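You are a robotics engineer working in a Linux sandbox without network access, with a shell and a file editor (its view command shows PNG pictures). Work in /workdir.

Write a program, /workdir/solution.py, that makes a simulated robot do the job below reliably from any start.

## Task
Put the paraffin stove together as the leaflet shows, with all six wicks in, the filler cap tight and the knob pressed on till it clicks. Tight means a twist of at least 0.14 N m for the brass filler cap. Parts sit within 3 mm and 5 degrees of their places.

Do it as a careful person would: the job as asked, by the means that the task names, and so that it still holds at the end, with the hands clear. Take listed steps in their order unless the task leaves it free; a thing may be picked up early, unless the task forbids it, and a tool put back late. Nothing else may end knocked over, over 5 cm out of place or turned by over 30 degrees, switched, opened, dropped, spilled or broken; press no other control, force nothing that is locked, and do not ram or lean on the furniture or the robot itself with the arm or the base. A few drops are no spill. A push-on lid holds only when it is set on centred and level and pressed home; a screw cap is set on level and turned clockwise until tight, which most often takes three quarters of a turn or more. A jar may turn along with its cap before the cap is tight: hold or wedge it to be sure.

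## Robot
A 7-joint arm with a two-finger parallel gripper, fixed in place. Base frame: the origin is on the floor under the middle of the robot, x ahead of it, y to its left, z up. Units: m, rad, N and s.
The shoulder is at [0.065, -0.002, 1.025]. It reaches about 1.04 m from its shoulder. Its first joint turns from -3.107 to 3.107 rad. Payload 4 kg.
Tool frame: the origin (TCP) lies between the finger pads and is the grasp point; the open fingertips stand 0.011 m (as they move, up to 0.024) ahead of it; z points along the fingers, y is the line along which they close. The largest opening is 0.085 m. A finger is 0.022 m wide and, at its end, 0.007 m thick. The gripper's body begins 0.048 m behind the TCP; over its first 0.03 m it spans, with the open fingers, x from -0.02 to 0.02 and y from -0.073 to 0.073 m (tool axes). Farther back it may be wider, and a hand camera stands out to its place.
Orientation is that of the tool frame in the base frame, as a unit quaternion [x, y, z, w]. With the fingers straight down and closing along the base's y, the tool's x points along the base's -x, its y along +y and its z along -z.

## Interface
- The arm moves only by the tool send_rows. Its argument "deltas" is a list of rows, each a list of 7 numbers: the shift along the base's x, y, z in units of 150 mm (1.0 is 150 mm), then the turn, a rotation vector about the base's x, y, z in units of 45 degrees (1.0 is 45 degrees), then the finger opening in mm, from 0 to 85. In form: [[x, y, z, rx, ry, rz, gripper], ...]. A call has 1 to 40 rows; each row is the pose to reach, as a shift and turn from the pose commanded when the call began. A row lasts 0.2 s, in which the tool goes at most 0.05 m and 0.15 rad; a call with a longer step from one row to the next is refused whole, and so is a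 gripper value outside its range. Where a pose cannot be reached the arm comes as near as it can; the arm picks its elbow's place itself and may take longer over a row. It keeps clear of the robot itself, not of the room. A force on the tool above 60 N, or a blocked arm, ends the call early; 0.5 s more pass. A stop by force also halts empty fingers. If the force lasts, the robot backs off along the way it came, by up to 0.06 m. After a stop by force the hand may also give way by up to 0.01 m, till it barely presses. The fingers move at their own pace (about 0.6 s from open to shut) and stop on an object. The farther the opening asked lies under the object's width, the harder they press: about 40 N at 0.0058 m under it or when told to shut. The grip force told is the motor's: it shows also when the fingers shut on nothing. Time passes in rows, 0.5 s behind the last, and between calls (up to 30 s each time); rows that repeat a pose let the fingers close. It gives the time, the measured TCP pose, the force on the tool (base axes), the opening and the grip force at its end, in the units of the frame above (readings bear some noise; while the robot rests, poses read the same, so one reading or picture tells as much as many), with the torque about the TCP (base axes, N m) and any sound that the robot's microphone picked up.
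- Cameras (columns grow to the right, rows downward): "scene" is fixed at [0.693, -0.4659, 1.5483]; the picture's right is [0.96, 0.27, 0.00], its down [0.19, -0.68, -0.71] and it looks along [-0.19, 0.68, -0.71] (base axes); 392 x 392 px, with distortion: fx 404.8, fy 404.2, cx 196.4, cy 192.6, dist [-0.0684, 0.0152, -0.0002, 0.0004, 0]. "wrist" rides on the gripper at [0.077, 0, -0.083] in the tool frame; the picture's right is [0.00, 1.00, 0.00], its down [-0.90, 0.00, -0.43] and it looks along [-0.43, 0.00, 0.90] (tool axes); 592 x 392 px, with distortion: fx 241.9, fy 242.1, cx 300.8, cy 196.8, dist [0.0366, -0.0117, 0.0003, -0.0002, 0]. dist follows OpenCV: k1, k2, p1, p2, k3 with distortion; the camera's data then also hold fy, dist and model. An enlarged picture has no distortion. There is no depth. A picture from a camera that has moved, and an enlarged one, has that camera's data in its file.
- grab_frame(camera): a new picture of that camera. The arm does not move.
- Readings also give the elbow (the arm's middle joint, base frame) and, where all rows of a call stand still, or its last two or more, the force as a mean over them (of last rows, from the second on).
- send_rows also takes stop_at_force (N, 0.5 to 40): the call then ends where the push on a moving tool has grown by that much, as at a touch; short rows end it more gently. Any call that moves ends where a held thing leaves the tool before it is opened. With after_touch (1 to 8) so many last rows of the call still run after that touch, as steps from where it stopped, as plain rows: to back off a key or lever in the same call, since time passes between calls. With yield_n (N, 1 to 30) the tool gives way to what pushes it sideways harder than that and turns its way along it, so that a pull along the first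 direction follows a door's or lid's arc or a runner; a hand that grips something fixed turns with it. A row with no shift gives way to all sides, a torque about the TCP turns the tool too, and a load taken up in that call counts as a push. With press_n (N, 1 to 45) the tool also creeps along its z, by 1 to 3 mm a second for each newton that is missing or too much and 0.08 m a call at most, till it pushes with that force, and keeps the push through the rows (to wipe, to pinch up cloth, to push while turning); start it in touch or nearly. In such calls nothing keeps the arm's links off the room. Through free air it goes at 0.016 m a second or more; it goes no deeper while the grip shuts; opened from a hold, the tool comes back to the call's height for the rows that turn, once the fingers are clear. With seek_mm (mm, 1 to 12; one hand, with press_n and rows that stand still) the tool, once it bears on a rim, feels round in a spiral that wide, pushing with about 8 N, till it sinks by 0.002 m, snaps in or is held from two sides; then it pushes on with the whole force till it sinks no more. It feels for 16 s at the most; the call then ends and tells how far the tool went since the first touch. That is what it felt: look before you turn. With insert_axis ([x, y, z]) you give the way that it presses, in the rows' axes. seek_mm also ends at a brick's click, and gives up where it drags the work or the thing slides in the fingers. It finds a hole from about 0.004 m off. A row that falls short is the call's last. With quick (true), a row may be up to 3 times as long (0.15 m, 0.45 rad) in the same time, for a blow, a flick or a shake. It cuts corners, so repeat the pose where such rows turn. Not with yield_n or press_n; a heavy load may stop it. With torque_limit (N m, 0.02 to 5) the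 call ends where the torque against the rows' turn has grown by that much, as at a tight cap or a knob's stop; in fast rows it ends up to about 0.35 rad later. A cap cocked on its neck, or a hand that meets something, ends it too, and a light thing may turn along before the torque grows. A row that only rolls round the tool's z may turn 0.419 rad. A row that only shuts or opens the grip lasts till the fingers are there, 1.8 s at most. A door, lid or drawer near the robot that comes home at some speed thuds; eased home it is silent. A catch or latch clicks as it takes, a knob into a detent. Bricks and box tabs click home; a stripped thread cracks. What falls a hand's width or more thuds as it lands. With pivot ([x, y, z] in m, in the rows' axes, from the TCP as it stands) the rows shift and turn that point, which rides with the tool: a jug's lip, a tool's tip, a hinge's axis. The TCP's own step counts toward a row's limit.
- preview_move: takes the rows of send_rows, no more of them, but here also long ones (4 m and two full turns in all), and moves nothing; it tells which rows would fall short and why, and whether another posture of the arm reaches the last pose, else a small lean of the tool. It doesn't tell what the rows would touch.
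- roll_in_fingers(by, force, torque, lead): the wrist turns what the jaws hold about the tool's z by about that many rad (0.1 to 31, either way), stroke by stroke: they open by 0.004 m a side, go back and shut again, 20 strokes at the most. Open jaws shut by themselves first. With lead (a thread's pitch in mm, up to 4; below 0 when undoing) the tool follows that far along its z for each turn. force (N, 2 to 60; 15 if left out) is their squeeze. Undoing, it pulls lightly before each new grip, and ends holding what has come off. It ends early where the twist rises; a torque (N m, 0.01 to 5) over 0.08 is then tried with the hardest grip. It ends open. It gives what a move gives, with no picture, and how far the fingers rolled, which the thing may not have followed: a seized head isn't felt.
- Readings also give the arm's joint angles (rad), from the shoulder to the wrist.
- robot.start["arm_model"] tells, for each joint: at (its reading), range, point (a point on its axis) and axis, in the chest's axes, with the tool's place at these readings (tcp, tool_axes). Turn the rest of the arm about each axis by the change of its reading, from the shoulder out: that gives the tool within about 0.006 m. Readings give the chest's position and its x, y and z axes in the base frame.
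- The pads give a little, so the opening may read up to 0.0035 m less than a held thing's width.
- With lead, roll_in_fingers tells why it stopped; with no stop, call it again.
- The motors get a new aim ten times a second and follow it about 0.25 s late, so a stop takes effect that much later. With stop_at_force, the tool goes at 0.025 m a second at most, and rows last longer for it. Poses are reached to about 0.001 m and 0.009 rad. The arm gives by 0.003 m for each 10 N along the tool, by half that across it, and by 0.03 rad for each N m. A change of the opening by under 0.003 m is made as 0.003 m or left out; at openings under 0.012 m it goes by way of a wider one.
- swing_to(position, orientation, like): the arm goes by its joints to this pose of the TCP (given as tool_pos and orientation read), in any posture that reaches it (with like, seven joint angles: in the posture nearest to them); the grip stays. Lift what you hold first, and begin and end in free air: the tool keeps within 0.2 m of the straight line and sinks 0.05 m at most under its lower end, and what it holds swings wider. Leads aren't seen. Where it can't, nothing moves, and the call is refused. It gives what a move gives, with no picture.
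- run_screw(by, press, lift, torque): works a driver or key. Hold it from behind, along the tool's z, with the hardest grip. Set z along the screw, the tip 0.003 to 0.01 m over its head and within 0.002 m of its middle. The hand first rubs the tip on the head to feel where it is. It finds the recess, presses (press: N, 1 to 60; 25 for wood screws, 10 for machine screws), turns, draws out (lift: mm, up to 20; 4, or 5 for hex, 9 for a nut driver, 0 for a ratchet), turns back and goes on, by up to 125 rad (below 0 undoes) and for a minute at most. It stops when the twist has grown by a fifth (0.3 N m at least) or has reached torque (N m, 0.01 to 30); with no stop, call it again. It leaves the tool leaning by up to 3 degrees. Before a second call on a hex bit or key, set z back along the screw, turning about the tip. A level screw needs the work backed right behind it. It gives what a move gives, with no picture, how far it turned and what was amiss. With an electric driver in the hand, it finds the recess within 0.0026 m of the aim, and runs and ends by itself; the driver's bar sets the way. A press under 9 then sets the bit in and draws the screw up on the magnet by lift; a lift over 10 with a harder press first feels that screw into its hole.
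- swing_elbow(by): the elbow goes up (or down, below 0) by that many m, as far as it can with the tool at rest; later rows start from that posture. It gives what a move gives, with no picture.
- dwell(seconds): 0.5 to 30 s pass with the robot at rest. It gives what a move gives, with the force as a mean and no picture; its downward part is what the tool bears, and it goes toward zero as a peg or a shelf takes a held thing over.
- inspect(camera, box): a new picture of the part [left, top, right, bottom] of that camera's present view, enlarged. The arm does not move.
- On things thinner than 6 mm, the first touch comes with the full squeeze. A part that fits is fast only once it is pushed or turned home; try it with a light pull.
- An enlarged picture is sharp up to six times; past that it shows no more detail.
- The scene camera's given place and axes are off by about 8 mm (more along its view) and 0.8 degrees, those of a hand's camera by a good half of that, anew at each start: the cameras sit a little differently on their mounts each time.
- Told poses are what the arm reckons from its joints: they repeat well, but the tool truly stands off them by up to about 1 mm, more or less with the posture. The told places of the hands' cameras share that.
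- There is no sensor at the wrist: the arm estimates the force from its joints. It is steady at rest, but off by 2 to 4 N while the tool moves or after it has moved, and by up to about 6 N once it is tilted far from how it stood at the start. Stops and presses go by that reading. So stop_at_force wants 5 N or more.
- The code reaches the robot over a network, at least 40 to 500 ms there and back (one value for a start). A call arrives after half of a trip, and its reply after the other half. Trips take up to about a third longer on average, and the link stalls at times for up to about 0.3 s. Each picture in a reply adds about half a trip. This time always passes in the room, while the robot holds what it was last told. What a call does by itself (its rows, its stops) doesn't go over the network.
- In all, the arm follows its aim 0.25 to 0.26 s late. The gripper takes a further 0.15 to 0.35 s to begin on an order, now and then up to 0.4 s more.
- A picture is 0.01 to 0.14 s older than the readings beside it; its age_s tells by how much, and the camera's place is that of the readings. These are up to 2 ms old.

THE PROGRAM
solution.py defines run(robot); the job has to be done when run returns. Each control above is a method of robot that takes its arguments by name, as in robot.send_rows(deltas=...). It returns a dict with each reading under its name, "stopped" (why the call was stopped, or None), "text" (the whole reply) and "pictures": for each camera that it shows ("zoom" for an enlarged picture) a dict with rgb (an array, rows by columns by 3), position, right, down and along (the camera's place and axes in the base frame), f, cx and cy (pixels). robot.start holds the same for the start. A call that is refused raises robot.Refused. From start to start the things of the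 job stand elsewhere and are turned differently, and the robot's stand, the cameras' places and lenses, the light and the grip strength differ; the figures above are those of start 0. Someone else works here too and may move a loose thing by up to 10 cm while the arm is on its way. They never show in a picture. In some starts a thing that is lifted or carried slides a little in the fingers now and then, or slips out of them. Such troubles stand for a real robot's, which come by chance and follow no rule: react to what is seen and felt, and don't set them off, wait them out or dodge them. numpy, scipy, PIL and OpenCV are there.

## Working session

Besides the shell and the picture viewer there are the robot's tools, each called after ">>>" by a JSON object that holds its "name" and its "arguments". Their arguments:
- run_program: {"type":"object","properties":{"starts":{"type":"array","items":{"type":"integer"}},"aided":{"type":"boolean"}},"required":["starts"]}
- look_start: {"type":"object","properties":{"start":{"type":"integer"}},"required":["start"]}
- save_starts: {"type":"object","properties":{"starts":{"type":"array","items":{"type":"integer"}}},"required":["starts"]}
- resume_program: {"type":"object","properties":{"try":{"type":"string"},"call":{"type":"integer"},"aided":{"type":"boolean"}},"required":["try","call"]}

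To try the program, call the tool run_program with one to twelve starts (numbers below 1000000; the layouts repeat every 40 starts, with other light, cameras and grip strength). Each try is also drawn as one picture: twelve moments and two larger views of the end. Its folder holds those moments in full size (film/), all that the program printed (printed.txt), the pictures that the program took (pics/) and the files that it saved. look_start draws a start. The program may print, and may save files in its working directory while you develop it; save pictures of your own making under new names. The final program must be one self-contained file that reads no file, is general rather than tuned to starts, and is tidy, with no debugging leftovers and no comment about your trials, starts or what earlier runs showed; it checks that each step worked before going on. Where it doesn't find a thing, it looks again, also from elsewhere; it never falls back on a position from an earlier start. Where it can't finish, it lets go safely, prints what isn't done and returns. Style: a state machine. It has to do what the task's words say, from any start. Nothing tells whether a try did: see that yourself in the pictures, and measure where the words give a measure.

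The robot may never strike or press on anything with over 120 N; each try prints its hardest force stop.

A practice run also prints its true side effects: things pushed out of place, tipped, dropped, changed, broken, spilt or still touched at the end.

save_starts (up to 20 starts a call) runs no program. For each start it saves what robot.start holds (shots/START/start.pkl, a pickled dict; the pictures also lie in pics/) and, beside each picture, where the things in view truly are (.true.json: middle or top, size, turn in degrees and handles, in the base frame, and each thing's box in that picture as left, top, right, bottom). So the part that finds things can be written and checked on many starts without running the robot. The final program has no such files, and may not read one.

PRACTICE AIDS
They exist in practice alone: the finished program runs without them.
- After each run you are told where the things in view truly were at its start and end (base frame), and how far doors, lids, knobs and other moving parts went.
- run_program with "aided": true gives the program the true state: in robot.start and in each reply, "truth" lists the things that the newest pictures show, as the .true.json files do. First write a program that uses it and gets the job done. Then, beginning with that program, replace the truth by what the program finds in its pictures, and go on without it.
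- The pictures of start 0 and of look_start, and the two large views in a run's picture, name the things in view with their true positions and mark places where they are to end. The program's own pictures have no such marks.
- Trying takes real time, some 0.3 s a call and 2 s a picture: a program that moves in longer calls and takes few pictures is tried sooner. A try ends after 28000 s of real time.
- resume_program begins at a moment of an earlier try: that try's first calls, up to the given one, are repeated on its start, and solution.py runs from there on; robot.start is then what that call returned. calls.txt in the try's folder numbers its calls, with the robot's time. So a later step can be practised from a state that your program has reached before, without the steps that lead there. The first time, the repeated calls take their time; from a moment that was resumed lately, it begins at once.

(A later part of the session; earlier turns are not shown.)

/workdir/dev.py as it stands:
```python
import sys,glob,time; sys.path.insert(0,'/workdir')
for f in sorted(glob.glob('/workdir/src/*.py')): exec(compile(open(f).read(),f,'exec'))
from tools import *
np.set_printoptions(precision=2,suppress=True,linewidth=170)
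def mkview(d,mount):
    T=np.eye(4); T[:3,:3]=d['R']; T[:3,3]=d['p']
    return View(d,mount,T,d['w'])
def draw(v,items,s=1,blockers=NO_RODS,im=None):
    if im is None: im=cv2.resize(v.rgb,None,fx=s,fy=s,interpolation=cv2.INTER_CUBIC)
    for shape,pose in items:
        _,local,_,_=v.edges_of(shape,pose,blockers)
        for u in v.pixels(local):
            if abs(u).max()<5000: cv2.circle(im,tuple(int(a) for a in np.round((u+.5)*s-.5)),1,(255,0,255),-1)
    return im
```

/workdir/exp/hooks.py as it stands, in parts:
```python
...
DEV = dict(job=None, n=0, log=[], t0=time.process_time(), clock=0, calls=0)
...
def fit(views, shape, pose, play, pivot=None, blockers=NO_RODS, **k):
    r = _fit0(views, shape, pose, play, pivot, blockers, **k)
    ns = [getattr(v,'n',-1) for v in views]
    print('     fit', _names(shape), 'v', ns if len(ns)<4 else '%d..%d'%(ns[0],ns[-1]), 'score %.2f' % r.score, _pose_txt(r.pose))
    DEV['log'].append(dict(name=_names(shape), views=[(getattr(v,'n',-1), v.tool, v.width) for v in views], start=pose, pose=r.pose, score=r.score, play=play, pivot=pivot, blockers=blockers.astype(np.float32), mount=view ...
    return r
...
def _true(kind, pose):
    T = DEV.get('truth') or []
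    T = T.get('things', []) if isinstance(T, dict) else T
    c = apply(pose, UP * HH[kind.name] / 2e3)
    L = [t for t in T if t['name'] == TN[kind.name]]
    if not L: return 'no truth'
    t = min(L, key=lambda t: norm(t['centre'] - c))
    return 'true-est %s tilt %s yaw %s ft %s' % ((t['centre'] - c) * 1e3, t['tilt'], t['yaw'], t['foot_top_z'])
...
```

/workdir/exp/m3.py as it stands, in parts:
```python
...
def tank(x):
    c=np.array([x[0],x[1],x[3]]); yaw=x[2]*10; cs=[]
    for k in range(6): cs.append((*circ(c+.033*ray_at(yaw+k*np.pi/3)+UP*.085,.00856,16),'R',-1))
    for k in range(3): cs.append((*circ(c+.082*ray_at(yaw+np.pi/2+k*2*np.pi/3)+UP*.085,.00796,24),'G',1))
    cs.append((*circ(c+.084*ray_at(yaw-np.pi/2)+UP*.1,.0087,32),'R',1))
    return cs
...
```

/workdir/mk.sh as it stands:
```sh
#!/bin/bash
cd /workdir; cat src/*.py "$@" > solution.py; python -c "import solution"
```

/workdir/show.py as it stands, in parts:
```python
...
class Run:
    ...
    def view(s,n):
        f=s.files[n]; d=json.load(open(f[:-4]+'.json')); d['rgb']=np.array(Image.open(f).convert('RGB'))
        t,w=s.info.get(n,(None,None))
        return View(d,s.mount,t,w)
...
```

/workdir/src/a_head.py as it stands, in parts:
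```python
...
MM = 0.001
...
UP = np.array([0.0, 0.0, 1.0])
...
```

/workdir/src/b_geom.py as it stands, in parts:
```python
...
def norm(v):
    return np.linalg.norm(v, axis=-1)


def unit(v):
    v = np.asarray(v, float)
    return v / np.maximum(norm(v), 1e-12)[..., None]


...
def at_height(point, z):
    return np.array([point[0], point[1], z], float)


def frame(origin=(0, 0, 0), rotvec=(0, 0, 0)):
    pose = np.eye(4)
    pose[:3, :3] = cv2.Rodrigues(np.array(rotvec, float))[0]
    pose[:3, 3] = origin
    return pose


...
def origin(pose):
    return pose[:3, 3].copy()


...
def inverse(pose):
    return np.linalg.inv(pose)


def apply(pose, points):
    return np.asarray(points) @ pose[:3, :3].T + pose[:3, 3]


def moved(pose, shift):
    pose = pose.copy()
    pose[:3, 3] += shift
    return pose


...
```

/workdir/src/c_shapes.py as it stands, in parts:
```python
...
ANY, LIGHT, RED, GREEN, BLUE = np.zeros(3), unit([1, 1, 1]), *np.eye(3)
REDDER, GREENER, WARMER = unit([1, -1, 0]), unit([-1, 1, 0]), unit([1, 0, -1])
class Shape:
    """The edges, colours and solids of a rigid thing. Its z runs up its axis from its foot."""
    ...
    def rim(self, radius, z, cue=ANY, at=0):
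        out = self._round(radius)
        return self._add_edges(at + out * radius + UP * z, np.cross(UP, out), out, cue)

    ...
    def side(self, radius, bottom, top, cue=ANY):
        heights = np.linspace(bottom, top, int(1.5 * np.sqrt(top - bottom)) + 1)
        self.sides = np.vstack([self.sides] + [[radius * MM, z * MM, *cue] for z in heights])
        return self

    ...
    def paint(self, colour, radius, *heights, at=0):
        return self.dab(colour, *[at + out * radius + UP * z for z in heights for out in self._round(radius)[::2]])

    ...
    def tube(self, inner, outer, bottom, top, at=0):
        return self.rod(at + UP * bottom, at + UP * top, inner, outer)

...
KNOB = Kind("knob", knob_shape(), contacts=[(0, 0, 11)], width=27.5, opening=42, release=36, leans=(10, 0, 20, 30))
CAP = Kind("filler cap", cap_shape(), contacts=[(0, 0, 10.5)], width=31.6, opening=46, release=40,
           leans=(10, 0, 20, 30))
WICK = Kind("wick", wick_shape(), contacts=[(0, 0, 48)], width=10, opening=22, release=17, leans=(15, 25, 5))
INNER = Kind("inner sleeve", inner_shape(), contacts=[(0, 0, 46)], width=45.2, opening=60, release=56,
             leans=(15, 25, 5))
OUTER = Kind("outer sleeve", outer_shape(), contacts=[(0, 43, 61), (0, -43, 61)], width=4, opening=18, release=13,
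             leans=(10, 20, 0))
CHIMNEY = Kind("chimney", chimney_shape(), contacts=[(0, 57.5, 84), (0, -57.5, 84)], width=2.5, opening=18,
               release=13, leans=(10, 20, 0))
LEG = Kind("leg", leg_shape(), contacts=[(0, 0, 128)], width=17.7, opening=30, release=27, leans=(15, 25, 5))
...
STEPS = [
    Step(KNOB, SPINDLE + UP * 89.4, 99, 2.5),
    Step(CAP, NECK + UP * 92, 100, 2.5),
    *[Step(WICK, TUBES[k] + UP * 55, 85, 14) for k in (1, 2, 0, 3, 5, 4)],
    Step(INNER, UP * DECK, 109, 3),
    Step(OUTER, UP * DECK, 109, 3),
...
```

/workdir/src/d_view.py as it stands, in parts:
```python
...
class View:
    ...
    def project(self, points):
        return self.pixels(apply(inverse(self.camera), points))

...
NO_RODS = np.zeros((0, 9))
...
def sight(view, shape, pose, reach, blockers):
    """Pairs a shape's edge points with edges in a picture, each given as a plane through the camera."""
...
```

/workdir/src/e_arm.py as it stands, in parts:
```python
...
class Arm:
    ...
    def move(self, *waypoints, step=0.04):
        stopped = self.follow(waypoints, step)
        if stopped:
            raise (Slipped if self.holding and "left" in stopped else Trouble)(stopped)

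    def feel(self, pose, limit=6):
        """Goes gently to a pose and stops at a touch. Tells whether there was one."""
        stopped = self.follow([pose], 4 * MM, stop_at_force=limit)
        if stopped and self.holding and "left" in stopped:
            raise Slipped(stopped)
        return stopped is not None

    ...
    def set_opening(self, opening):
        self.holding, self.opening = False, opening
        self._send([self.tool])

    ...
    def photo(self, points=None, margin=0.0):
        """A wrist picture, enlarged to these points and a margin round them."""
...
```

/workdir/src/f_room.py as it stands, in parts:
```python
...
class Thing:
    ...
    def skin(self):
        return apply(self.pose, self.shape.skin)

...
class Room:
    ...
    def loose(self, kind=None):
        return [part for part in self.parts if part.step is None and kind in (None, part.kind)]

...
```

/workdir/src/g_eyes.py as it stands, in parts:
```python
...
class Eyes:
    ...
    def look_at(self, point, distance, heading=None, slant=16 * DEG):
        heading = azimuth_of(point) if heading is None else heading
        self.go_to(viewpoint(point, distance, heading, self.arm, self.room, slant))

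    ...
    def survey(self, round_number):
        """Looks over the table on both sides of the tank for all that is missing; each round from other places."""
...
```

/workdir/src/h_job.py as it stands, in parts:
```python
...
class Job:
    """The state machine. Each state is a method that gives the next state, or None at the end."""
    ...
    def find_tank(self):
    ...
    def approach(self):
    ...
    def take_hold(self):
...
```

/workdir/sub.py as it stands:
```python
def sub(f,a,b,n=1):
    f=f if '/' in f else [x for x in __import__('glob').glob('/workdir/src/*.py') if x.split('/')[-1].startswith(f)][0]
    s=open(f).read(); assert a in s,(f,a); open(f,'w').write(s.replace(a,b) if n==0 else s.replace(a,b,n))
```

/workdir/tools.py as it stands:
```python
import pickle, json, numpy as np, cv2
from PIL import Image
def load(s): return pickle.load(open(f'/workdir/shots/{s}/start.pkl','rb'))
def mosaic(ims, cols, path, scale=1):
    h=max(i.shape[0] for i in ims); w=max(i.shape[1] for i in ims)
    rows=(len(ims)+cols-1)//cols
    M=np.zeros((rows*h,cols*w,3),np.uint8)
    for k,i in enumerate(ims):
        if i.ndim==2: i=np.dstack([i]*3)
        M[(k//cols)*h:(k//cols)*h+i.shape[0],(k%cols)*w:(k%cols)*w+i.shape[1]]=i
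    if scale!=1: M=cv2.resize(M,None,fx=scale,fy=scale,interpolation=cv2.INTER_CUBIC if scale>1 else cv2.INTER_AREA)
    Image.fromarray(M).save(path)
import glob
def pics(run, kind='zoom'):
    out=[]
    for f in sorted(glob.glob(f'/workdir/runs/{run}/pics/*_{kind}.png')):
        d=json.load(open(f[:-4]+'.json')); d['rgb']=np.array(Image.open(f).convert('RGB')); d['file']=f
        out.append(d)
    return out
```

View /workdir/runs/017_start9/film.png

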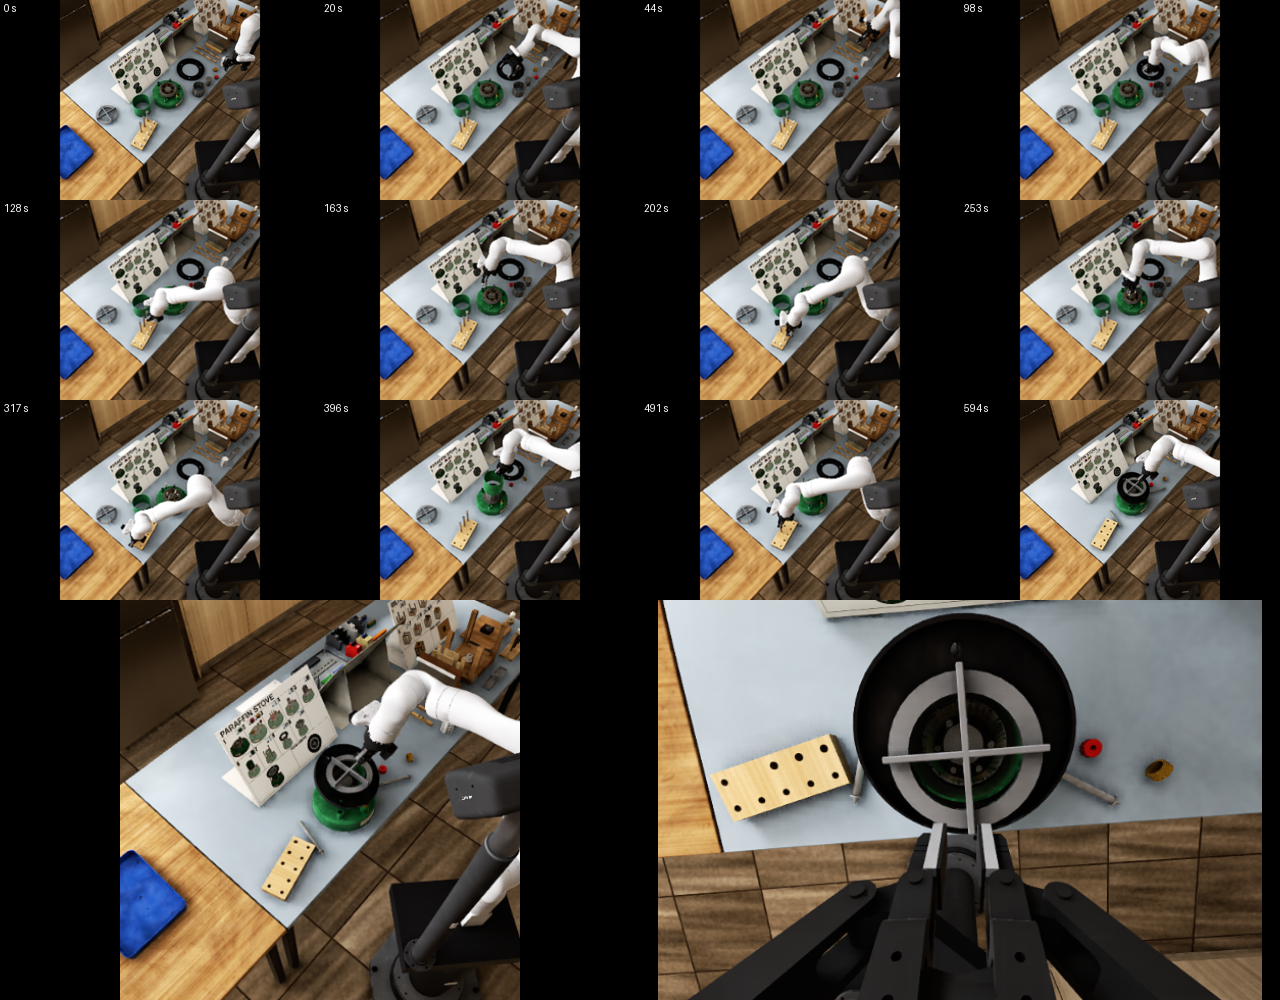

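```bash
cd /workdir && python - <<'EOF'
from tools import *
s=load(9); m=s['arm_model']; print(m if not isinstance(m,dict) else json.dumps(m)[:1800])
EOF
sed -n '/approach leg t=427/,/approach leg t=485/p' runs/017_start9/printed.txt | grep -v "fit tank\|HELD\|measure_both" | cut -c1-150 | head -40
```

```text
{"at": [-0.92328, 0.59202, -1.57149, 1.53484, 0.59236, 1.60012, 2.51275], "range": [[-3.05433, 3.05433], [-2.19911, 2.19911], [-3.05433, 3.05433], [0.03491, 2.53073], [-3.05433, 3.05433], [-2.04204, 2.04204], [-3.05433, 3.05433]], "point": [[0.06, 0.0, -0.1284], [0.0557, -0.0032, 0.0], [0.1214, -0.1007, 0.1746], [0.1891, -0.1901, 0.3527], [0.3545, -0.0635, 0.3626], [0.44, -0.0011, 0.3658], [0.4401, -0.0009, 0.1983]], "axis": [[0.0, 0.0, 1.0], [0.7975, 0.6033, 0.0], [-0.3366, 0.445, -0.8298], [-0.5012, 0.6614, 0.558], [-0.8088, -0.5874, -0.0302], [-0.5876, 0.8091, -0.0001], [-0.0009, -0.0005, 1.0]], "slides": [false, false, false, false, false, false, false], "tcp": [0.4402, -0.0008, 0.0563], "tool_axes": [[-1.0, 0.0006, -0.0009], [0.0006, 1.0, 0.0005], [0.0009, 0.0005, -1.0]]}
>> approach leg t=427 cpu=56 call=316
     grip cost 0.54 rel 21 pitch 15 (281.2 524.0 5.0) tilt 0.0 yaw 148.8
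     fit leg v [149] score 0.79 (281.8 523.6 5.0) tilt 0.0 yaw 148.8
>> take_hold leg t=430 cpu=57 call=318
>> carry leg t=435 cpu=57 call=321
>> line_up leg t=441 cpu=57 call=323
     fit leg v [150] score 0.58 (382.4 357.2 98.3) tilt 0.2 yaw 60.1
     fit leg v [150] score 0.53 (376.1 356.5 94.6) tilt 2.1 yaw 60.1
     fit leg v [150] score 0.66 (362.9 355.1 101.0) tilt 8.9 yaw 60.5
     fit stove v [151, 152] score 0.37 (460.4 334.4 0.0) tilt 0.0 yaw -45.3
>> carry leg t=441 cpu=57 call=326
>> line_up leg t=445 cpu=57 call=328
     fit leg v [153] score 0.73 (380.4 355.9 98.9) tilt 0.3 yaw 60.1
     fit leg v [153] score 0.74 (380.3 355.9 98.0) tilt 0.3 yaw 60.1
     fit leg v [153] score 0.74 (380.3 355.9 98.0) tilt 0.3 yaw 60.1
     fit stove v [154, 155] score 0.42 (460.4 334.3 -0.1) tilt 0.0 yaw -45.2
     fit leg v [156] score 0.65 (382.3 355.9 89.3) tilt 0.4 yaw 60.2
     fit leg v [156] score 0.74 (378.3 355.6 89.1) tilt 1.4 yaw 60.2
     fit leg v [156] score 0.74 (378.3 355.6 89.1) tilt 1.4 yaw 60.2
     fit stove v [157, 158] score 0.40 (460.6 334.3 -0.0) tilt 0.0 yaw -45.3
     fit leg v [159] score 0.72 (380.3 357.0 89.9) tilt 0.3 yaw 60.2
     fit leg v [159] score 0.72 (380.3 357.0 90.3) tilt 0.3 yaw 60.2
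     fit leg v [159] score 0.72 (380.3 357.0 90.3) tilt 0.3 yaw 60.2
     fit stove v [160, 161] score 0.41 (460.3 334.4 0.1) tilt 0.0 yaw -45.2
     fit leg v [162] score 0.74 (380.9 356.0 89.6) tilt 0.1 yaw 60.2
     fit leg v [162] score 0.72 (378.1 355.7 93.4) tilt 1.5 yaw 60.2
     fit leg v [162] score 0.72 (378.1 355.7 93.4) tilt 1.5 yaw 60.2
     fit stove v [163, 164] score 0.37 (460.5 334.4 0.0) tilt 0.0 yaw -45.2
>> lower leg t=451 cpu=60 call=343
   !! stopped in row 4: TOUCH | None | F [ 1.  -1.3  0.3] w 17.7 tcp [374.4 354.7 965.9] q [ 1.1  0.3  0.   1.8  0.5  0.8 -1.4] []
>> line_up leg t=455 cpu=60 call=345
     fit leg v [165] score 0.71 (381.6 355.8 90.0) tilt 0.3 yaw 60.2
     fit leg v [165] score 0.71 (381.6 355.8 90.0) tilt 0.3 yaw 60.2
     fit leg v [165] score 0.71 (381.6 355.8 90.0) tilt 0.3 yaw 60.2
     fit stove v [166, 167] score 0.38 (460.5 334.5 0.0) tilt 0.0 yaw -45.3
>> lower leg t=455 cpu=61 call=348
   !! stopped in row 5: TOUCH | None | F [ 1.4 -1.  -0.3] w 17.2 tcp [374.3 354.9 965.6] q [ 1.1  0.3  0.   1.8  0.5  0.8 -1.4] []
>> line_up leg t=459 cpu=61 call=350
     fit leg v [168] score 0.70 (382.7 355.7 90.1) tilt 0.9 yaw 60.2
     fit leg v [168] score 0.70 (381.9 355.6 90.5) tilt 0.5 yaw 60.2
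```

```bash
cd /workdir && python show.py 017_start9 150:0 150:2 162:0 164 142:0 145:0
```

```text
(no output)
```

View /workdir/tmp/show.png

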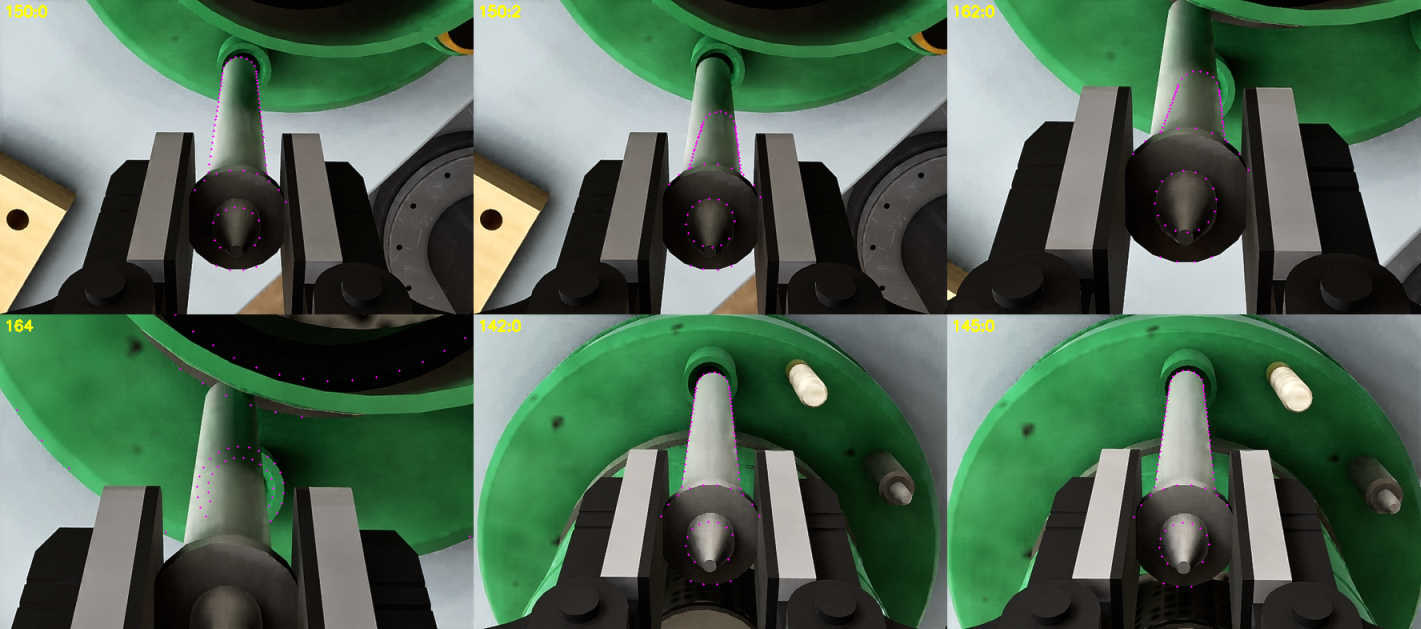

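```bash
cd /workdir && cat > prof.py <<'EOF'
"""profile scan: edge strength over (r,z) for a kind"""
from show import *
def pairs(kind, runs):
    out=[]
    for run in runs:
        R=Run(run); last=None; fresh=False
        for e in R.log:
            if e['name']!=kind.name or len(e['views'])!=1 or e['views'][0][0]<19: continue
            n=e['views'][0][0]
            if e['play'][3]==0 and e['score']>.5: out.append(('loose',R.view(n),e['pose'],e['blockers'])); fresh=True
            elif e['play'][3]==1.5 and fresh: out.append(('held',R.view(n),e['start'],NO_RODS)); fresh=False
    return out
def groups(shape):
    E=shape.edges; key=np.c_[norm(E[:,:2]),E[:,2]].round(5)
    return [(k,np.all(key==k,1)) for k in np.unique(key,axis=0)]
def adjust(make,params,P,iters=6,verbose=True):
    """make(params)->Shape; params: dict name->[r,z] for rims; name->[r] for sides"""
    poses=[p for _,_,p,_ in P]
    for it in range(iters):
        shape=make(params)
        poses=[fit([v],shape,p0,(1,1,.01,0,0,0) if t=='loose' else (.8,.8,.01,1,1,0),p0@frame(UP*shape.skin[:,2].max()*.8),b,reaches=(1.2,.8,.5)).pose for (t,v,p0,b) in P]
        for name,val in params.items():
            one=make(params,only=name); A=[];y=[];W=[];tot=0
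            for (t,v,_,b),p in zip(P,poses):
                _,pts,planes,w=sight(v,one,p,(1 if it<3 else .5)*MM,b)
                if not len(pts): continue
                C=inverse(v.camera)@p; err=(apply(C,pts)*planes).sum(1); n=planes@C[:3,:3]
                out=unit(pts*[1,1,0]); A.append(np.c_[(n*out).sum(1),n[:,2]]); y.append(err/MM); W.append(w*(.6*MM)**2); tot+=len(pts)
            if not A: continue
            A=np.vstack(A); y=np.concatenate(y); W=np.concatenate(W)/(1+(y/.3)**2)
            d=np.linalg.solve((A.T*W)@A+np.eye(2)*.5,-(A.T*W)@y)
            val[0]+=d[0]
            if len(val)==2: val[1]+=d[1]
            if it==iters-1 and verbose: print('  ',name,np.round(val,2),'n',tot,'hit %.2f'%((abs(y)<.3)&(W>.05)).mean())
    return poses
def maker(rods,cues={}):
    def make(params,only=None):
        s=Shape(); s.rods=rods; s.paints=np.zeros((0,4))
        for k,v in params.items():
            if only in (None,k):
                s.rim(v[0],v[1],cues.get(k,ANY)) if len(v)==2 else s.side(v[0],v[1],v[2],cues.get(k,ANY))
        return s
    return make
def sheet(P,poses,shape,idx,half=.02,at=None):
    ims=[]
    for k in idx:
        v=P[k][1]; g=(255*(v.rgb/255.)**.6).astype(np.uint8)
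        im=draw(v,[(shape,poses[k])],im=cv2.resize(g,None,fx=2,fy=2,interpolation=cv2.INTER_CUBIC),s=2,blockers=P[k][3])
        px=v.project(apply(poses[k],shape.skin))*2; c=(px.min(0)+px.max(0))/2; h=max(np.ptp(px,axis=0).max()*.58,100)
        M=np.array([[230/h,0,230-c[0]*230/h],[0,230/h,230-c[1]*230/h]]); ims.append(cv2.warpAffine(im,M,(460,460),flags=cv2.INTER_AREA))
    mosaic(ims,3,'tmp/show.png')
RUNS=['017_start0','017_start2','017_start3','017_start9']
EOF
cat > t8.py <<'EOF'
from prof import *
P=pairs(WICK,RUNS); print(len(P))
params=dict(top=[4,54],shoulder=[5,52],band=[5,18],foot=[4.8,2],s1=[5,22,50],s2=[5,5,16])
make=maker(Shape().tube(0,4.9,2,52).tube(0,4,0,54).rods)
poses=adjust(make,params,P)
sheet(P,poses,make(params),[0,1,5,7,15,27])
P2=pairs(LEG,RUNS); print(len(P2))
params=dict(collar=[9,135],base=[4,135],sh=[4,139],tip=[1.1,147],foot=[6,1],s1=[6,4,66],s2=[6,70,128])
make=maker(Shape().tube(0,5.9,0,132).tube(0,8.8,132,135).tube(0,3.8,135,139).tube(0,2.3,139,143).rods)
poses=adjust(make,params,P2)
for kind,params in ((KNOB,dict(top=[12.4,18],sh=[13.9,16.5],foot=[13.9,0],s=[14.2,2,15])),(CAP,dict(top=[14.8,17],sh=[15.6,16],foot=[15.8,0],s=[16,2,14])),(INNER,dict(top=[22,60],sh=[23,59],foot=[23,0],s=[23,4,56])),
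   (OUTER,dict(ti=[41.5,70],to=[44.4,70],fi=[41.5,0],fo=[44.4,0],s=[44.4,4,66])),(CHIMNEY,dict(ti=[56.1,95],to=[59,95],fi=[56.1,0],fo=[59,0],s=[59,4,91]))):
    P=pairs(kind,RUNS); print(kind.name,len(P)); adjust(maker(kind.shape.rods),params,P)
EOF
python t8.py
```

```text
46
   top [ 4.   54.41] n 654 hit 0.93
   shoulder [ 5.03 51.59] n 673 hit 0.72
   band [ 4.91 16.76] n 419 hit 0.95
   foot [5.05 4.1 ] n 200 hit 0.97
   s1 [ 4.91 22.   50.  ] n 525 hit 0.94
   s2 [ 4.88  5.   16.  ] n 212 hit 0.89
18
   collar [  8.92 134.84] n 314 hit 0.96
   base [  4.14 135.58] n 211 hit 0.88
   sh [  4.18 138.06] n 271 hit 0.77
   tip [  1.03 146.97] n 216 hit 0.94
   foot [6.02 1.77] n 96 hit 0.97
   s1 [ 5.95  4.   66.  ] n 396 hit 0.98
   s2 [  5.95  70.   128.  ] n 292 hit 0.97
knob 7
   top [12.43 17.99] n 176 hit 0.82
   sh [14.   16.28] n 170 hit 0.73
   foot [13.93 -0.13] n 86 hit 0.58
   s [14.15  2.   15.  ] n 69 hit 0.71
filler cap 7
   top [14.84 18.22] n 190 hit 0.71
   sh [16.02 16.17] n 191 hit 0.74
   foot [15.79 -0.59] n 95 hit 0.78
   s [16.01  2.   14.  ] n 72 hit 0.78
inner sleeve 8
   top [21.85 60.38] n 260 hit 0.80
   sh [23.06 57.88] n 259 hit 0.78
   foot [22.86  0.14] n 112 hit 0.79
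   s [22.9  4.  56. ] n 176 hit 0.85
outer sleeve 8
   ti [41.63 69.69] n 243 hit 0.71
   to [44.47 69.63] n 256 hit 0.69
   fi [41.69  0.29] n 153 hit 0.49
   fo [44.46 -0.83] n 137 hit 0.66
   s [44.32  4.   66.  ] n 178 hit 0.75
chimney 6
   ti [56.21 94.73] n 210 hit 0.80
   to [59.1  94.71] n 215 hit 0.81
   fi [56.04  0.24] n 160 hit 0.53
   fo [59.2   0.07] n 98 hit 0.51
   s [59.02  4.   91.  ] n 160 hit 0.47
```

View /workdir/tmp/show.png

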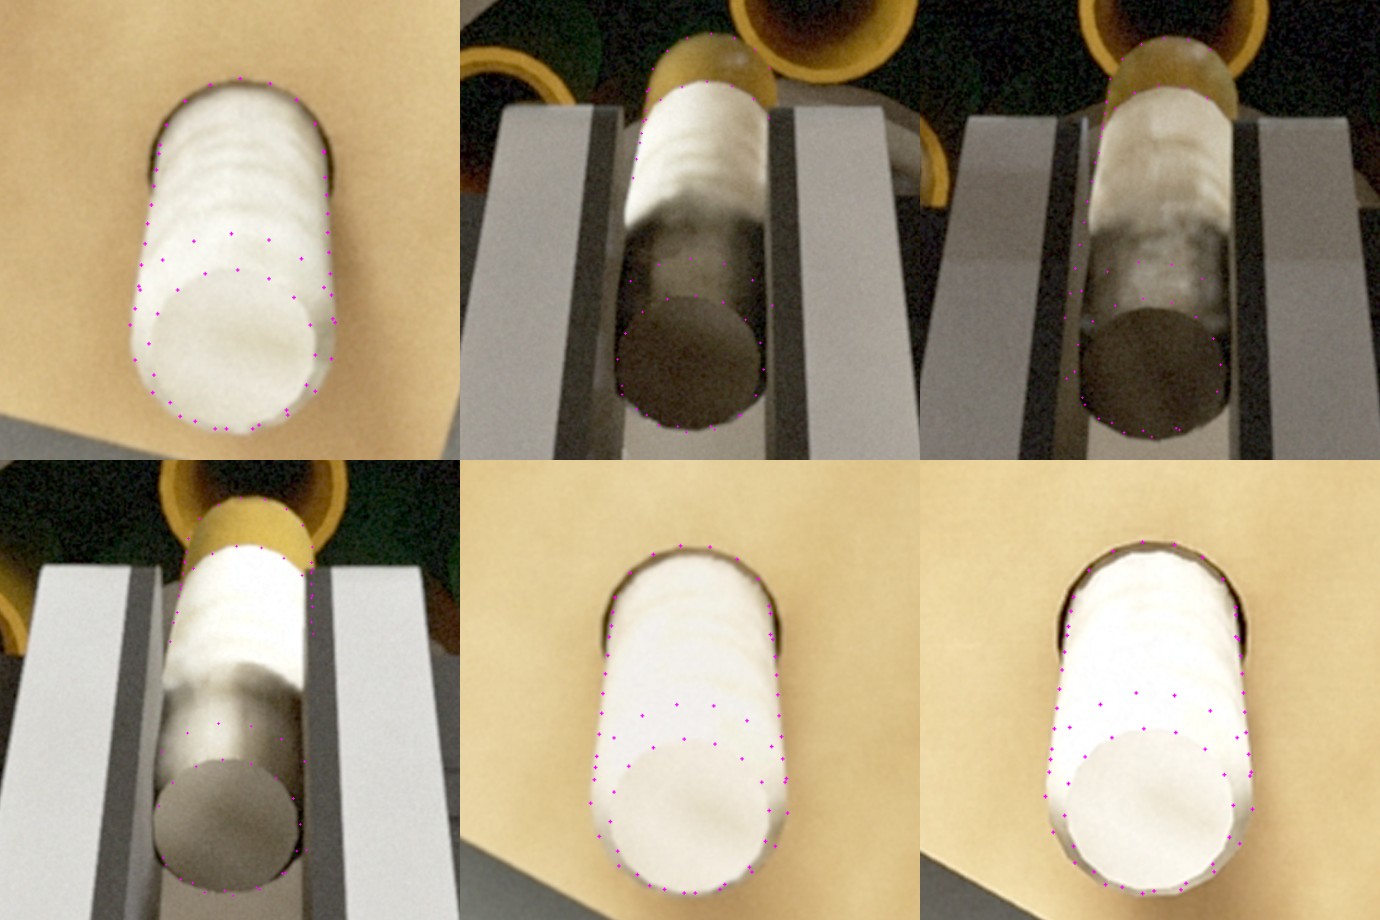

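```bash
cd /workdir && python - <<'EOF'
from sub import sub
sub('c_','''    shape = Shape().tube(0, 5, 0, 54)
    shape.rim(4.8, 53.6).rim(5, 20).rim(4.8, 0).side(5, 22, 52).side(5, 2, 18)''','''    shape = Shape().tube(0, 5, 3, 52).tube(0, 4, 0, 54)
    shape.rim(4, 54.2).rim(4.95, 16.6, -ANY).rim(5, 3.8).side(4.95, 19, 51).side(4.95, 5, 15)''')
sub('c_','''.paint("brass", 5, 6, 14)''','''.paint("brass", 5, 6, 12)''')
sub('c_','shape.rim(9, 135).rim(4, 139).rim(6, 0).side(6, 4, 66).side(6, 70, 128)','shape.rim(8.9, 135).rim(4.1, 135.4).rim(1, 147).rim(6, 1.8).side(5.95, 4, 66).side(5.95, 70, 128)')
sub('c_','.tube(0, 4, 135, 140).tube(0, 2, 140, 147)','.tube(0, 4, 135, 139).tube(0, 2.5, 139, 143).tube(0, 1, 143, 147)')
sub('c_','shape.rim(15.6, 16, RED).rim(15.8, 0, WARMER)','shape.rim(16, 16, RED).rim(15.8, -0.5, WARMER)')
sub('c_','shape.rim(22.7, 59.3).rim(23, 0)','shape.rim(21.9, 60.2).rim(23, 58).rim(22.9, 0)')
EOF
cat > exp/slide.py <<'EOF'

def _run(self):
    arm, room, eyes = self.arm, self.room, self.eyes
    self.find_tank(); self.survey()
    INNER.contacts = np.array([(0,0,34)])*MM; OUTER.contacts = np.array([(0,43,46),(0,-43,46)])*MM; CHIMNEY.contacts = np.array([(0,57.5,68),(0,-57.5,68)])*MM
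    WICK.contacts = np.array([(0,0,32)])*MM
    kinds = [INNER, WICK, CHIMNEY, WICK, OUTER]
    for n in range(25):
        kind = kinds[n % 5]
        try:
            self.step = [s for s in STEPS if s.kind is kind][0]
            parts = [p for p in room.loose(kind) if p.pose is not None]
            if not parts: continue
            self.part = part = parts[0]; base = part.base
            if self.approach() != self.take_hold: continue
            self.take_hold(); home = arm.tool.copy(); held = self.held
            def log(tag):
                arm.photo(apply(arm.tool @ held, part.shape.skin), .01)
                print('LOG', n, kind.name, tag, 't %.1f' % DEV['clock'], _true(kind, arm.tool @ held), 'w %.1f' % (arm.width*1e3), 'x', arm.tool[:3,0], 'y', arm.tool[:3,1])
            up = moved(home, UP * .17)
            arm.move(up, step=.02); log('up')
            far = moved(up, unit(at_height(origin(room.tank.pose) - origin(up), 0)) * .25)
            arm.move(far, step=.032); log('far')
            arm.move(up, step=.032); log('back')
            arm.move(moved(home, UP * .04), step=.02); log('down')
            arm.feel(home); arm.set_opening(kind.release); arm.move(moved(arm.tool, UP * .06), step=.02); part.base = base; room.held = []
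        except Trouble as t:
            print('LOG', n, 'TROUBLE', kind.name, t, 't %.1f' % DEV['clock'])
            p = origin(arm.tool); self.robot.dwell(seconds=1.5); arm.set_opening(kind.release); arm.move(moved(arm.tool, UP*.05)); room.held = []; part.pose = None
            eyes.look_at(at_height(p, room.table), .36); arm.photo(); print('LOG  after:', _true(kind, frame(p)), 'from', p*1e3)
Job.run = _run
EOF
./mk.sh exp/hooks.py exp/slide.py
```

```text
(no output)
```

>>> {"name": "run_program", "arguments": {"starts": [0,3,4,5,9], "aided": true}}

```text
start 0: the program ran to its end; ended at 711 s after 431 calls; force stops 0; side effects: none; picture: runs/018_start0/film.png
truly, at the start (base frame, m): stove tank middle [0.576, 0.366, 0.79], turned -48.0 degrees; cotton wick middle [0.235, 0.527, 0.772], turned -44.0 degrees; cotton wick middle [0.265, 0.498, 0.772], turned -44.0 degrees; cotton wick middle [0.295, 0.468, 0.772], turned -44.0 degrees; cotton wick middle [0.325, 0.439, 0.772], turned -44.0 degrees; cotton wick middle [0.355, 0.41, 0.772], turned -44.0 degrees; cotton wick middle [0.265, 0.558, 0.772], turned -44.0 degrees; stove leg middle [0.326, 0.5, 0.818], turned -44.0 degrees; stove leg middle [0.356, 0.47, 0.818], turned -44.0 degrees; stove leg middle [0.386, 0.441, 0.818], turned -44.0 degrees; inner burner sleeve middle [0.55, 0.174, 0.77], turned -64.0 degrees; outer burner sleeve middle [0.641, 0.137, 0.775], turned -44.0 degrees; green chimney middle [0.463, 0.529, 0.787], turned -43.0 degrees; black top ring middle [0.828, 0.17, 0.748], turned -44.0 degrees; pan support middle [0.38, 0.693, 0.755], turned 145.0 degrees; brass filler cap middle [0.799, -0.022, 0.748], turned 68.0 degrees
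truly, at the end (base frame, m): stove tank middle [0.576, 0.366, 0.79], turned -48.0 degrees; cotton wick middle [0.232, 0.531, 0.772], turned -45.0 degrees; cotton wick middle [0.261, 0.502, 0.772], turned -45.0 degrees; cotton wick middle [0.291, 0.472, 0.772], turned -45.0 degrees; cotton wick middle [0.32, 0.442, 0.772], turned -29.0 degrees; cotton wick middle [0.35, 0.412, 0.772], turned -45.0 degrees; cotton wick middle [0.263, 0.562, 0.772], turned -45.0 degrees; stove leg middle [0.322, 0.502, 0.818], turned -45.0 degrees; stove leg middle [0.352, 0.473, 0.818], turned -45.0 degrees; stove leg middle [0.381, 0.443, 0.818], turned -46.0 degrees; inner burner sleeve middle [0.552, 0.172, 0.77], turned -61.0 degrees; outer burner sleeve middle [0.637, 0.141, 0.775], turned -52.0 degrees; green chimney middle [0.467, 0.529, 0.787], turned -35.0 degrees; black top ring middle [0.828, 0.17, 0.748], turned -44.0 degrees; pan support middle [0.38, 0.693, 0.755], turned 145.0 degrees; brass filler cap middle [0.799, -0.022, 0.748], turned 68.0 degrees

start 3: the program ran to its end; ended at 484 s after 301 calls; force stops 0; side effects: none; picture: runs/018_start3/film.png
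truly, at the start (base frame, m): stove tank middle [0.371, 0.357, 0.79], turned -45.0 degrees; cotton wick middle [0.04, 0.564, 0.772], turned -50.0 degrees; cotton wick middle [0.067, 0.532, 0.772], turned -50.0 degrees; cotton wick middle [0.094, 0.5, 0.772], turned -50.0 degrees; cotton wick middle [0.121, 0.468, 0.772], turned -50.0 degrees; cotton wick middle [0.147, 0.435, 0.772], turned -50.0 degrees; cotton wick middle [0.074, 0.593, 0.772], turned -50.0 degrees; stove leg middle [0.127, 0.528, 0.818], turned -50.0 degrees; stove leg middle [0.154, 0.496, 0.818], turned -50.0 degrees; stove leg middle [0.181, 0.464, 0.818], turned -50.0 degrees; inner burner sleeve middle [0.47, 0.078, 0.77], turned -51.0 degrees; outer burner sleeve middle [0.399, 0.149, 0.775], turned -42.0 degrees; green chimney middle [0.285, 0.532, 0.787], turned -47.0 degrees; black top ring middle [0.601, 0.163, 0.748], turned -45.0 degrees; pan support middle [0.189, 0.682, 0.755], turned -164.0 degrees; brass filler cap middle [0.507, 0.294, 0.748], turned -37.0 degrees
truly, at the end (base frame, m): stove tank middle [0.371, 0.357, 0.79], turned -45.0 degrees; cotton wick middle [0.04, 0.568, 0.772], turned -50.0 degrees; cotton wick middle [0.067, 0.536, 0.772], turned -50.0 degrees; cotton wick middle [0.093, 0.504, 0.772], turned -50.0 degrees; cotton wick middle [0.12, 0.473, 0.772], turned -29.0 degrees; cotton wick middle [0.147, 0.44, 0.772], turned -50.0 degrees; cotton wick middle [0.074, 0.597, 0.772], turned -50.0 degrees; stove leg middle [0.127, 0.532, 0.818], turned -50.0 degrees; stove leg middle [0.154, 0.5, 0.818], turned -50.0 degrees; stove leg middle [0.181, 0.468, 0.818], turned -50.0 degrees; inner burner sleeve middle [0.479, 0.063, 0.77], turned -76.0 degrees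; outer burner sleeve middle [0.46, 0.147, 0.784], turned -13.0 degrees; green chimney middle [0.301, 0.525, 0.787], turned -47.0 degrees; black top ring middle [0.606, 0.166, 0.748], turned -46.0 degrees; pan support middle [0.189, 0.682, 0.755], turned -164.0 degrees; brass filler cap middle [0.507, 0.294, 0.748], turned -37.0 degrees

start 4: the program ran to its end; ended at 689 s after 431 calls; force stops 0; side effects: none; picture: runs/018_start4/film.png
truly, at the start (base frame, m): stove tank middle [0.477, 0.322, 0.79], turned -45.0 degrees; cotton wick middle [0.158, 0.452, 0.772], turned -41.0 degrees; cotton wick middle [0.19, 0.425, 0.772], turned -41.0 degrees; cotton wick middle [0.221, 0.397, 0.772], turned -41.0 degrees; cotton wick middle [0.253, 0.369, 0.772], turned -41.0 degrees; cotton wick middle [0.284, 0.342, 0.772], turned -41.0 degrees; cotton wick middle [0.187, 0.485, 0.772], turned -41.0 degrees; stove leg middle [0.25, 0.43, 0.818], turned -41.0 degrees; stove leg middle [0.282, 0.402, 0.818], turned -41.0 degrees; stove leg middle [0.313, 0.375, 0.818], turned -41.0 degrees; inner burner sleeve middle [0.565, 0.015, 0.77], turned -35.0 degrees; outer burner sleeve middle [0.497, 0.109, 0.775], turned -45.0 degrees; green chimney middle [0.368, 0.495, 0.787], turned 22.0 degrees; black top ring middle [0.708, 0.135, 0.748], turned -48.0 degrees; pan support middle [0.317, 0.718, 0.755], turned -88.0 degrees; brass filler cap middle [0.659, -0.093, 0.748], turned 7.0 degrees
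truly, at the end (base frame, m): stove tank middle [0.477, 0.322, 0.79], turned -45.0 degrees; cotton wick middle [0.162, 0.457, 0.772], turned -43.0 degrees; cotton wick middle [0.193, 0.429, 0.772], turned -41.0 degrees; cotton wick middle [0.224, 0.4, 0.772], turned -43.0 degrees; cotton wick middle [0.255, 0.371, 0.772], turned -43.0 degrees; cotton wick middle [0.286, 0.343, 0.772], turned -43.0 degrees; cotton wick middle [0.192, 0.489, 0.772], turned -43.0 degrees; stove leg middle [0.254, 0.432, 0.818], turned -43.0 degrees; stove leg middle [0.285, 0.404, 0.818], turned -43.0 degrees; stove leg middle [0.315, 0.375, 0.818], turned -43.0 degrees; inner burner sleeve middle [0.567, 0.017, 0.77], turned -36.0 degrees; outer burner sleeve middle [0.499, 0.116, 0.775], turned -41.0 degrees; green chimney middle [0.371, 0.496, 0.787], turned 24.0 degrees; black top ring middle [0.708, 0.135, 0.748], turned -48.0 degrees; pan support middle [0.317, 0.718, 0.755], turned -88.0 degrees; brass filler cap middle [0.659, -0.093, 0.748], turned 7.0 degrees

start 5: the program ran to its end; ended at 660 s after 366 calls; force stops 0; side effects: none; picture: runs/018_start5/film.png
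truly, at the start (base frame, m): stove tank middle [0.442, 0.357, 0.79], turned -45.0 degrees; cotton wick middle [0.09, 0.521, 0.772], turned -45.0 degrees; cotton wick middle [0.119, 0.492, 0.772], turned -45.0 degrees; cotton wick middle [0.149, 0.462, 0.772], turned -45.0 degrees; cotton wick middle [0.179, 0.432, 0.772], turned -45.0 degrees; cotton wick middle [0.209, 0.403, 0.772], turned -45.0 degrees; cotton wick middle [0.121, 0.553, 0.772], turned -45.0 degrees; stove leg middle [0.18, 0.493, 0.818], turned -45.0 degrees; stove leg middle [0.21, 0.464, 0.818], turned -45.0 degrees; stove leg middle [0.24, 0.434, 0.818], turned -45.0 degrees; inner burner sleeve middle [0.546, 0.065, 0.77], turned -83.0 degrees; outer burner sleeve middle [0.467, 0.145, 0.775], turned -47.0 degrees; green chimney middle [0.326, 0.512, 0.787], turned -40.0 degrees; black top ring middle [0.672, 0.163, 0.748], turned -45.0 degrees; pan support middle [0.245, 0.67, 0.755], turned -144.0 degrees; brass filler cap middle [0.615, -0.055, 0.748], turned 55.0 degrees
truly, at the end (base frame, m): stove tank middle [0.442, 0.357, 0.79], turned -45.0 degrees; cotton wick middle [0.09, 0.521, 0.772], turned -45.0 degrees; cotton wick middle [0.119, 0.492, 0.772], turned -45.0 degrees; cotton wick middle [0.155, 0.485, 0.769], turned 152.0 degrees; cotton wick middle [0.179, 0.432, 0.772], turned -45.0 degrees; cotton wick middle [0.209, 0.403, 0.772], turned -45.0 degrees; cotton wick middle [0.121, 0.552, 0.772], turned -45.0 degrees; stove leg middle [0.18, 0.493, 0.818], turned -45.0 degrees; stove leg middle [0.21, 0.464, 0.818], turned -45.0 degrees; stove leg middle [0.24, 0.434, 0.818], turned -45.0 degrees; inner burner sleeve middle [0.547, 0.064, 0.77], turned -77.0 degrees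; outer burner sleeve middle [0.468, 0.136, 0.775], turned -45.0 degrees; green chimney middle [0.332, 0.51, 0.787], turned -36.0 degrees; black top ring middle [0.672, 0.163, 0.748], turned -45.0 degrees; pan support middle [0.245, 0.67, 0.755], turned -144.0 degrees; brass filler cap middle [0.615, -0.055, 0.748], turned 55.0 degrees

start 9: the program ran to its end; ended at 634 s after 394 calls; force stops 0; side effects: none; picture: runs/018_start9/film.png
truly, at the start (base frame, m): stove tank middle [0.513, 0.357, 0.79], turned -45.0 degrees; cotton wick middle [0.15, 0.55, 0.772], turned -31.0 degrees; cotton wick middle [0.186, 0.529, 0.772], turned -31.0 degrees; cotton wick middle [0.222, 0.507, 0.772], turned -31.0 degrees; cotton wick middle [0.258, 0.485, 0.772], turned -31.0 degrees; cotton wick middle [0.172, 0.588, 0.772], turned -31.0 degrees; stove leg middle [0.244, 0.545, 0.818], turned -31.0 degrees; stove leg middle [0.28, 0.523, 0.818], turned -31.0 degrees; stove leg middle [0.316, 0.501, 0.818], turned -31.0 degrees; inner burner sleeve middle [0.602, 0.059, 0.77], turned 116.0 degrees; outer burner sleeve middle [0.531, 0.14, 0.775], turned 48.0 degrees; green chimney middle [0.419, 0.535, 0.787], turned -45.0 degrees; black top ring middle [0.742, 0.163, 0.748], turned -45.0 degrees; pan support middle [0.392, 0.769, 0.755], turned 122.0 degrees; brass filler cap middle [0.725, -0.026, 0.748], turned -64.0 degrees; red wick knob middle [0.651, -0.017, 0.749], turned 7.0 degrees
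truly, at the end (base frame, m): stove tank middle [0.513, 0.357, 0.79], turned -45.0 degrees; cotton wick middle [0.151, 0.549, 0.772], turned -29.0 degrees; cotton wick middle [0.188, 0.529, 0.772], turned -29.0 degrees; cotton wick middle [0.225, 0.508, 0.772], turned -29.0 degrees; cotton wick middle [0.261, 0.488, 0.772], turned -29.0 degrees; cotton wick middle [0.298, 0.467, 0.772], turned -16.0 degrees; cotton wick middle [0.173, 0.588, 0.772], turned -29.0 degrees; stove leg middle [0.246, 0.546, 0.818], turned -29.0 degrees; stove leg middle [0.283, 0.526, 0.818], turned -29.0 degrees; stove leg middle [0.319, 0.505, 0.818], turned -29.0 degrees; inner burner sleeve middle [0.602, 0.062, 0.77], turned 114.0 degrees; outer burner sleeve middle [0.535, 0.109, 0.775], turned -1.0 degrees; green chimney middle [0.427, 0.536, 0.787], turned -51.0 degrees; black top ring middle [0.742, 0.163, 0.748], turned -45.0 degrees; pan support middle [0.392, 0.769, 0.755], turned 122.0 degrees; brass filler cap middle [0.725, -0.026, 0.748], turned -64.0 degrees
```

```bash
cd /workdir; cat > t9.py <<'EOF'
import re,glob,sys,numpy as np
for f in sorted(glob.glob(f'runs/{sys.argv[1]}_*/printed.txt')):
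    print(f); last=None; n=0
    for l in open(f):
        if 'left the tool' in l: print('   ',l[:30],l[l.find('|'):][:80])
        if not l.startswith('LOG'): continue
        m=re.search(r'true-est \[(.*?)\] tilt (\d+)',l)
        if 'TROUBLE' in l or 'after' in l or not m: print('  ',l.strip()[:150]); continue
        d=np.array(m[1].split(),float); key=l.split()[1]; n+=1
        if last is None or last[0]!=key: last=(key,np.zeros(3),0)
        if np.linalg.norm(d-last[1])>2.5 or abs(int(m[2])-last[2])>3: print('  ',l.strip()[:190])
        last=(key,d,int(m[2]))
    print('  logs',n)
EOF
python t9.py 018
```

```text
runs/018_start0/printed.txt
   LOG 0 inner sleeve up t 92.8 true-est [  0.1  -0.8 -33.4] tilt 1 yaw -64.0 ft [0.876, 0.938] w 44.4 x [0.9 0.2 0.3] y [ 0.3 -1.  -0. ]
   LOG 22 chimney far t 648.7 true-est [ 0.3 -0.1 -2.1] tilt 4 yaw -35.0 ft [0.903, 1.01] w 2.4 x [0.7 0.7 0.2] y [ 0.7 -0.7  0. ]
  logs 100
runs/018_start3/printed.txt
       !! stopped in row 6: the he | None | F [-1.2 -2.2  0. ] w 0.0 tcp [334.3 500.1 920.4] q [ 0.8  0.7 -0.5  1.4
   LOG 2 TROUBLE chimney the fingers are empty t 140.4
   LOG  after: true-est [ -33.3   24.9 -180.9] tilt 0 yaw -47.0 ft [0.74, 0.835] from [334.3 500.1 920.4]
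       !! stopped in row 8: the he | None | F [ 0.5 -1.9 -0.7] w 0.0 tcp [457.6 166.1 934.2] q [ 0.   0.3 -0.4  1.9
   LOG 14 TROUBLE outer sleeve the fingers are empty t 352.2
   LOG  after: true-est [  14.4  -29.1 -184.2] tilt 14 yaw -34.0 ft [0.736, 0.834] from [457.6 166.1 934.2]
   LOG 20 inner sleeve up t 423.5 true-est [2.1 1.6 0.3] tilt 1 yaw -77.0 ft [0.907, 0.968] w 44.8 x [0.8 0.5 0.3] y [ 0.5 -0.9 -0. ]
  logs 60
runs/018_start4/printed.txt
  logs 100
runs/018_start5/printed.txt
       !! stopped in row 10: the h | thud | F [ 0.6  0.1 -0.6] w 0.0 tcp [142.8 459.7 963.6] q [ 1.6  0.4 -0.   1.7
   LOG 1 TROUBLE wick the fingers are empty t 124.1
   LOG  after: true-est [ -23.8   32.3 -218.6] tilt 0 yaw -45.0 ft [0.745, 0.799] from [142.8 459.7 963.6]
   LOG 11 TROUBLE wick too many failures t 338.4
   LOG  after: true-est [  63.8    6.  -234.2] tilt 0 yaw -45.0 ft [0.745, 0.799] from [115.2 426.  979.2]
   LOG 13 TROUBLE wick too many failures t 384.7
   LOG  after: true-est [  64.3    4.8 -234. ] tilt 0 yaw -45.0 ft [0.745, 0.799] from [114.7 427.2 979. ]
   LOG 16 TROUBLE wick too many failures t 458.8
   LOG  after: true-est [  64.2    5.8 -234.6] tilt 0 yaw -45.0 ft [0.745, 0.799] from [114.8 426.2 979.6]
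   LOG 18 TROUBLE wick too many failures t 505.4
   LOG  after: true-est [  64.5    5.5 -234.1] tilt 0 yaw -45.0 ft [0.745, 0.799] from [114.5 426.5 979.1]
   LOG 21 TROUBLE wick too many failures t 579.9
   LOG  after: true-est [  64.1    5.5 -234.2] tilt 0 yaw -45.0 ft [0.745, 0.799] from [114.9 426.5 979.2]
   LOG 23 TROUBLE wick too many failures t 625.9
   LOG  after: true-est [  64.2    5.4 -234.3] tilt 0 yaw -45.0 ft [0.745, 0.799] from [114.8 426.6 979.3]
  logs 60
runs/018_start9/printed.txt
       !! stopped in row 5: the he | None | F [ 1.6 -0.3  0. ] w 0.0 tcp [541.8  95.3 892.2] q [ 0.2  0.5 -0.   1.8
   LOG 14 TROUBLE outer sleeve the fingers are empty t 433.4
   LOG  after: true-est [  -3.8   13.7 -152.2] tilt 0 yaw -1.0 ft [0.74, 0.81] from [541.8  95.3 892.2]
  logs 88
```

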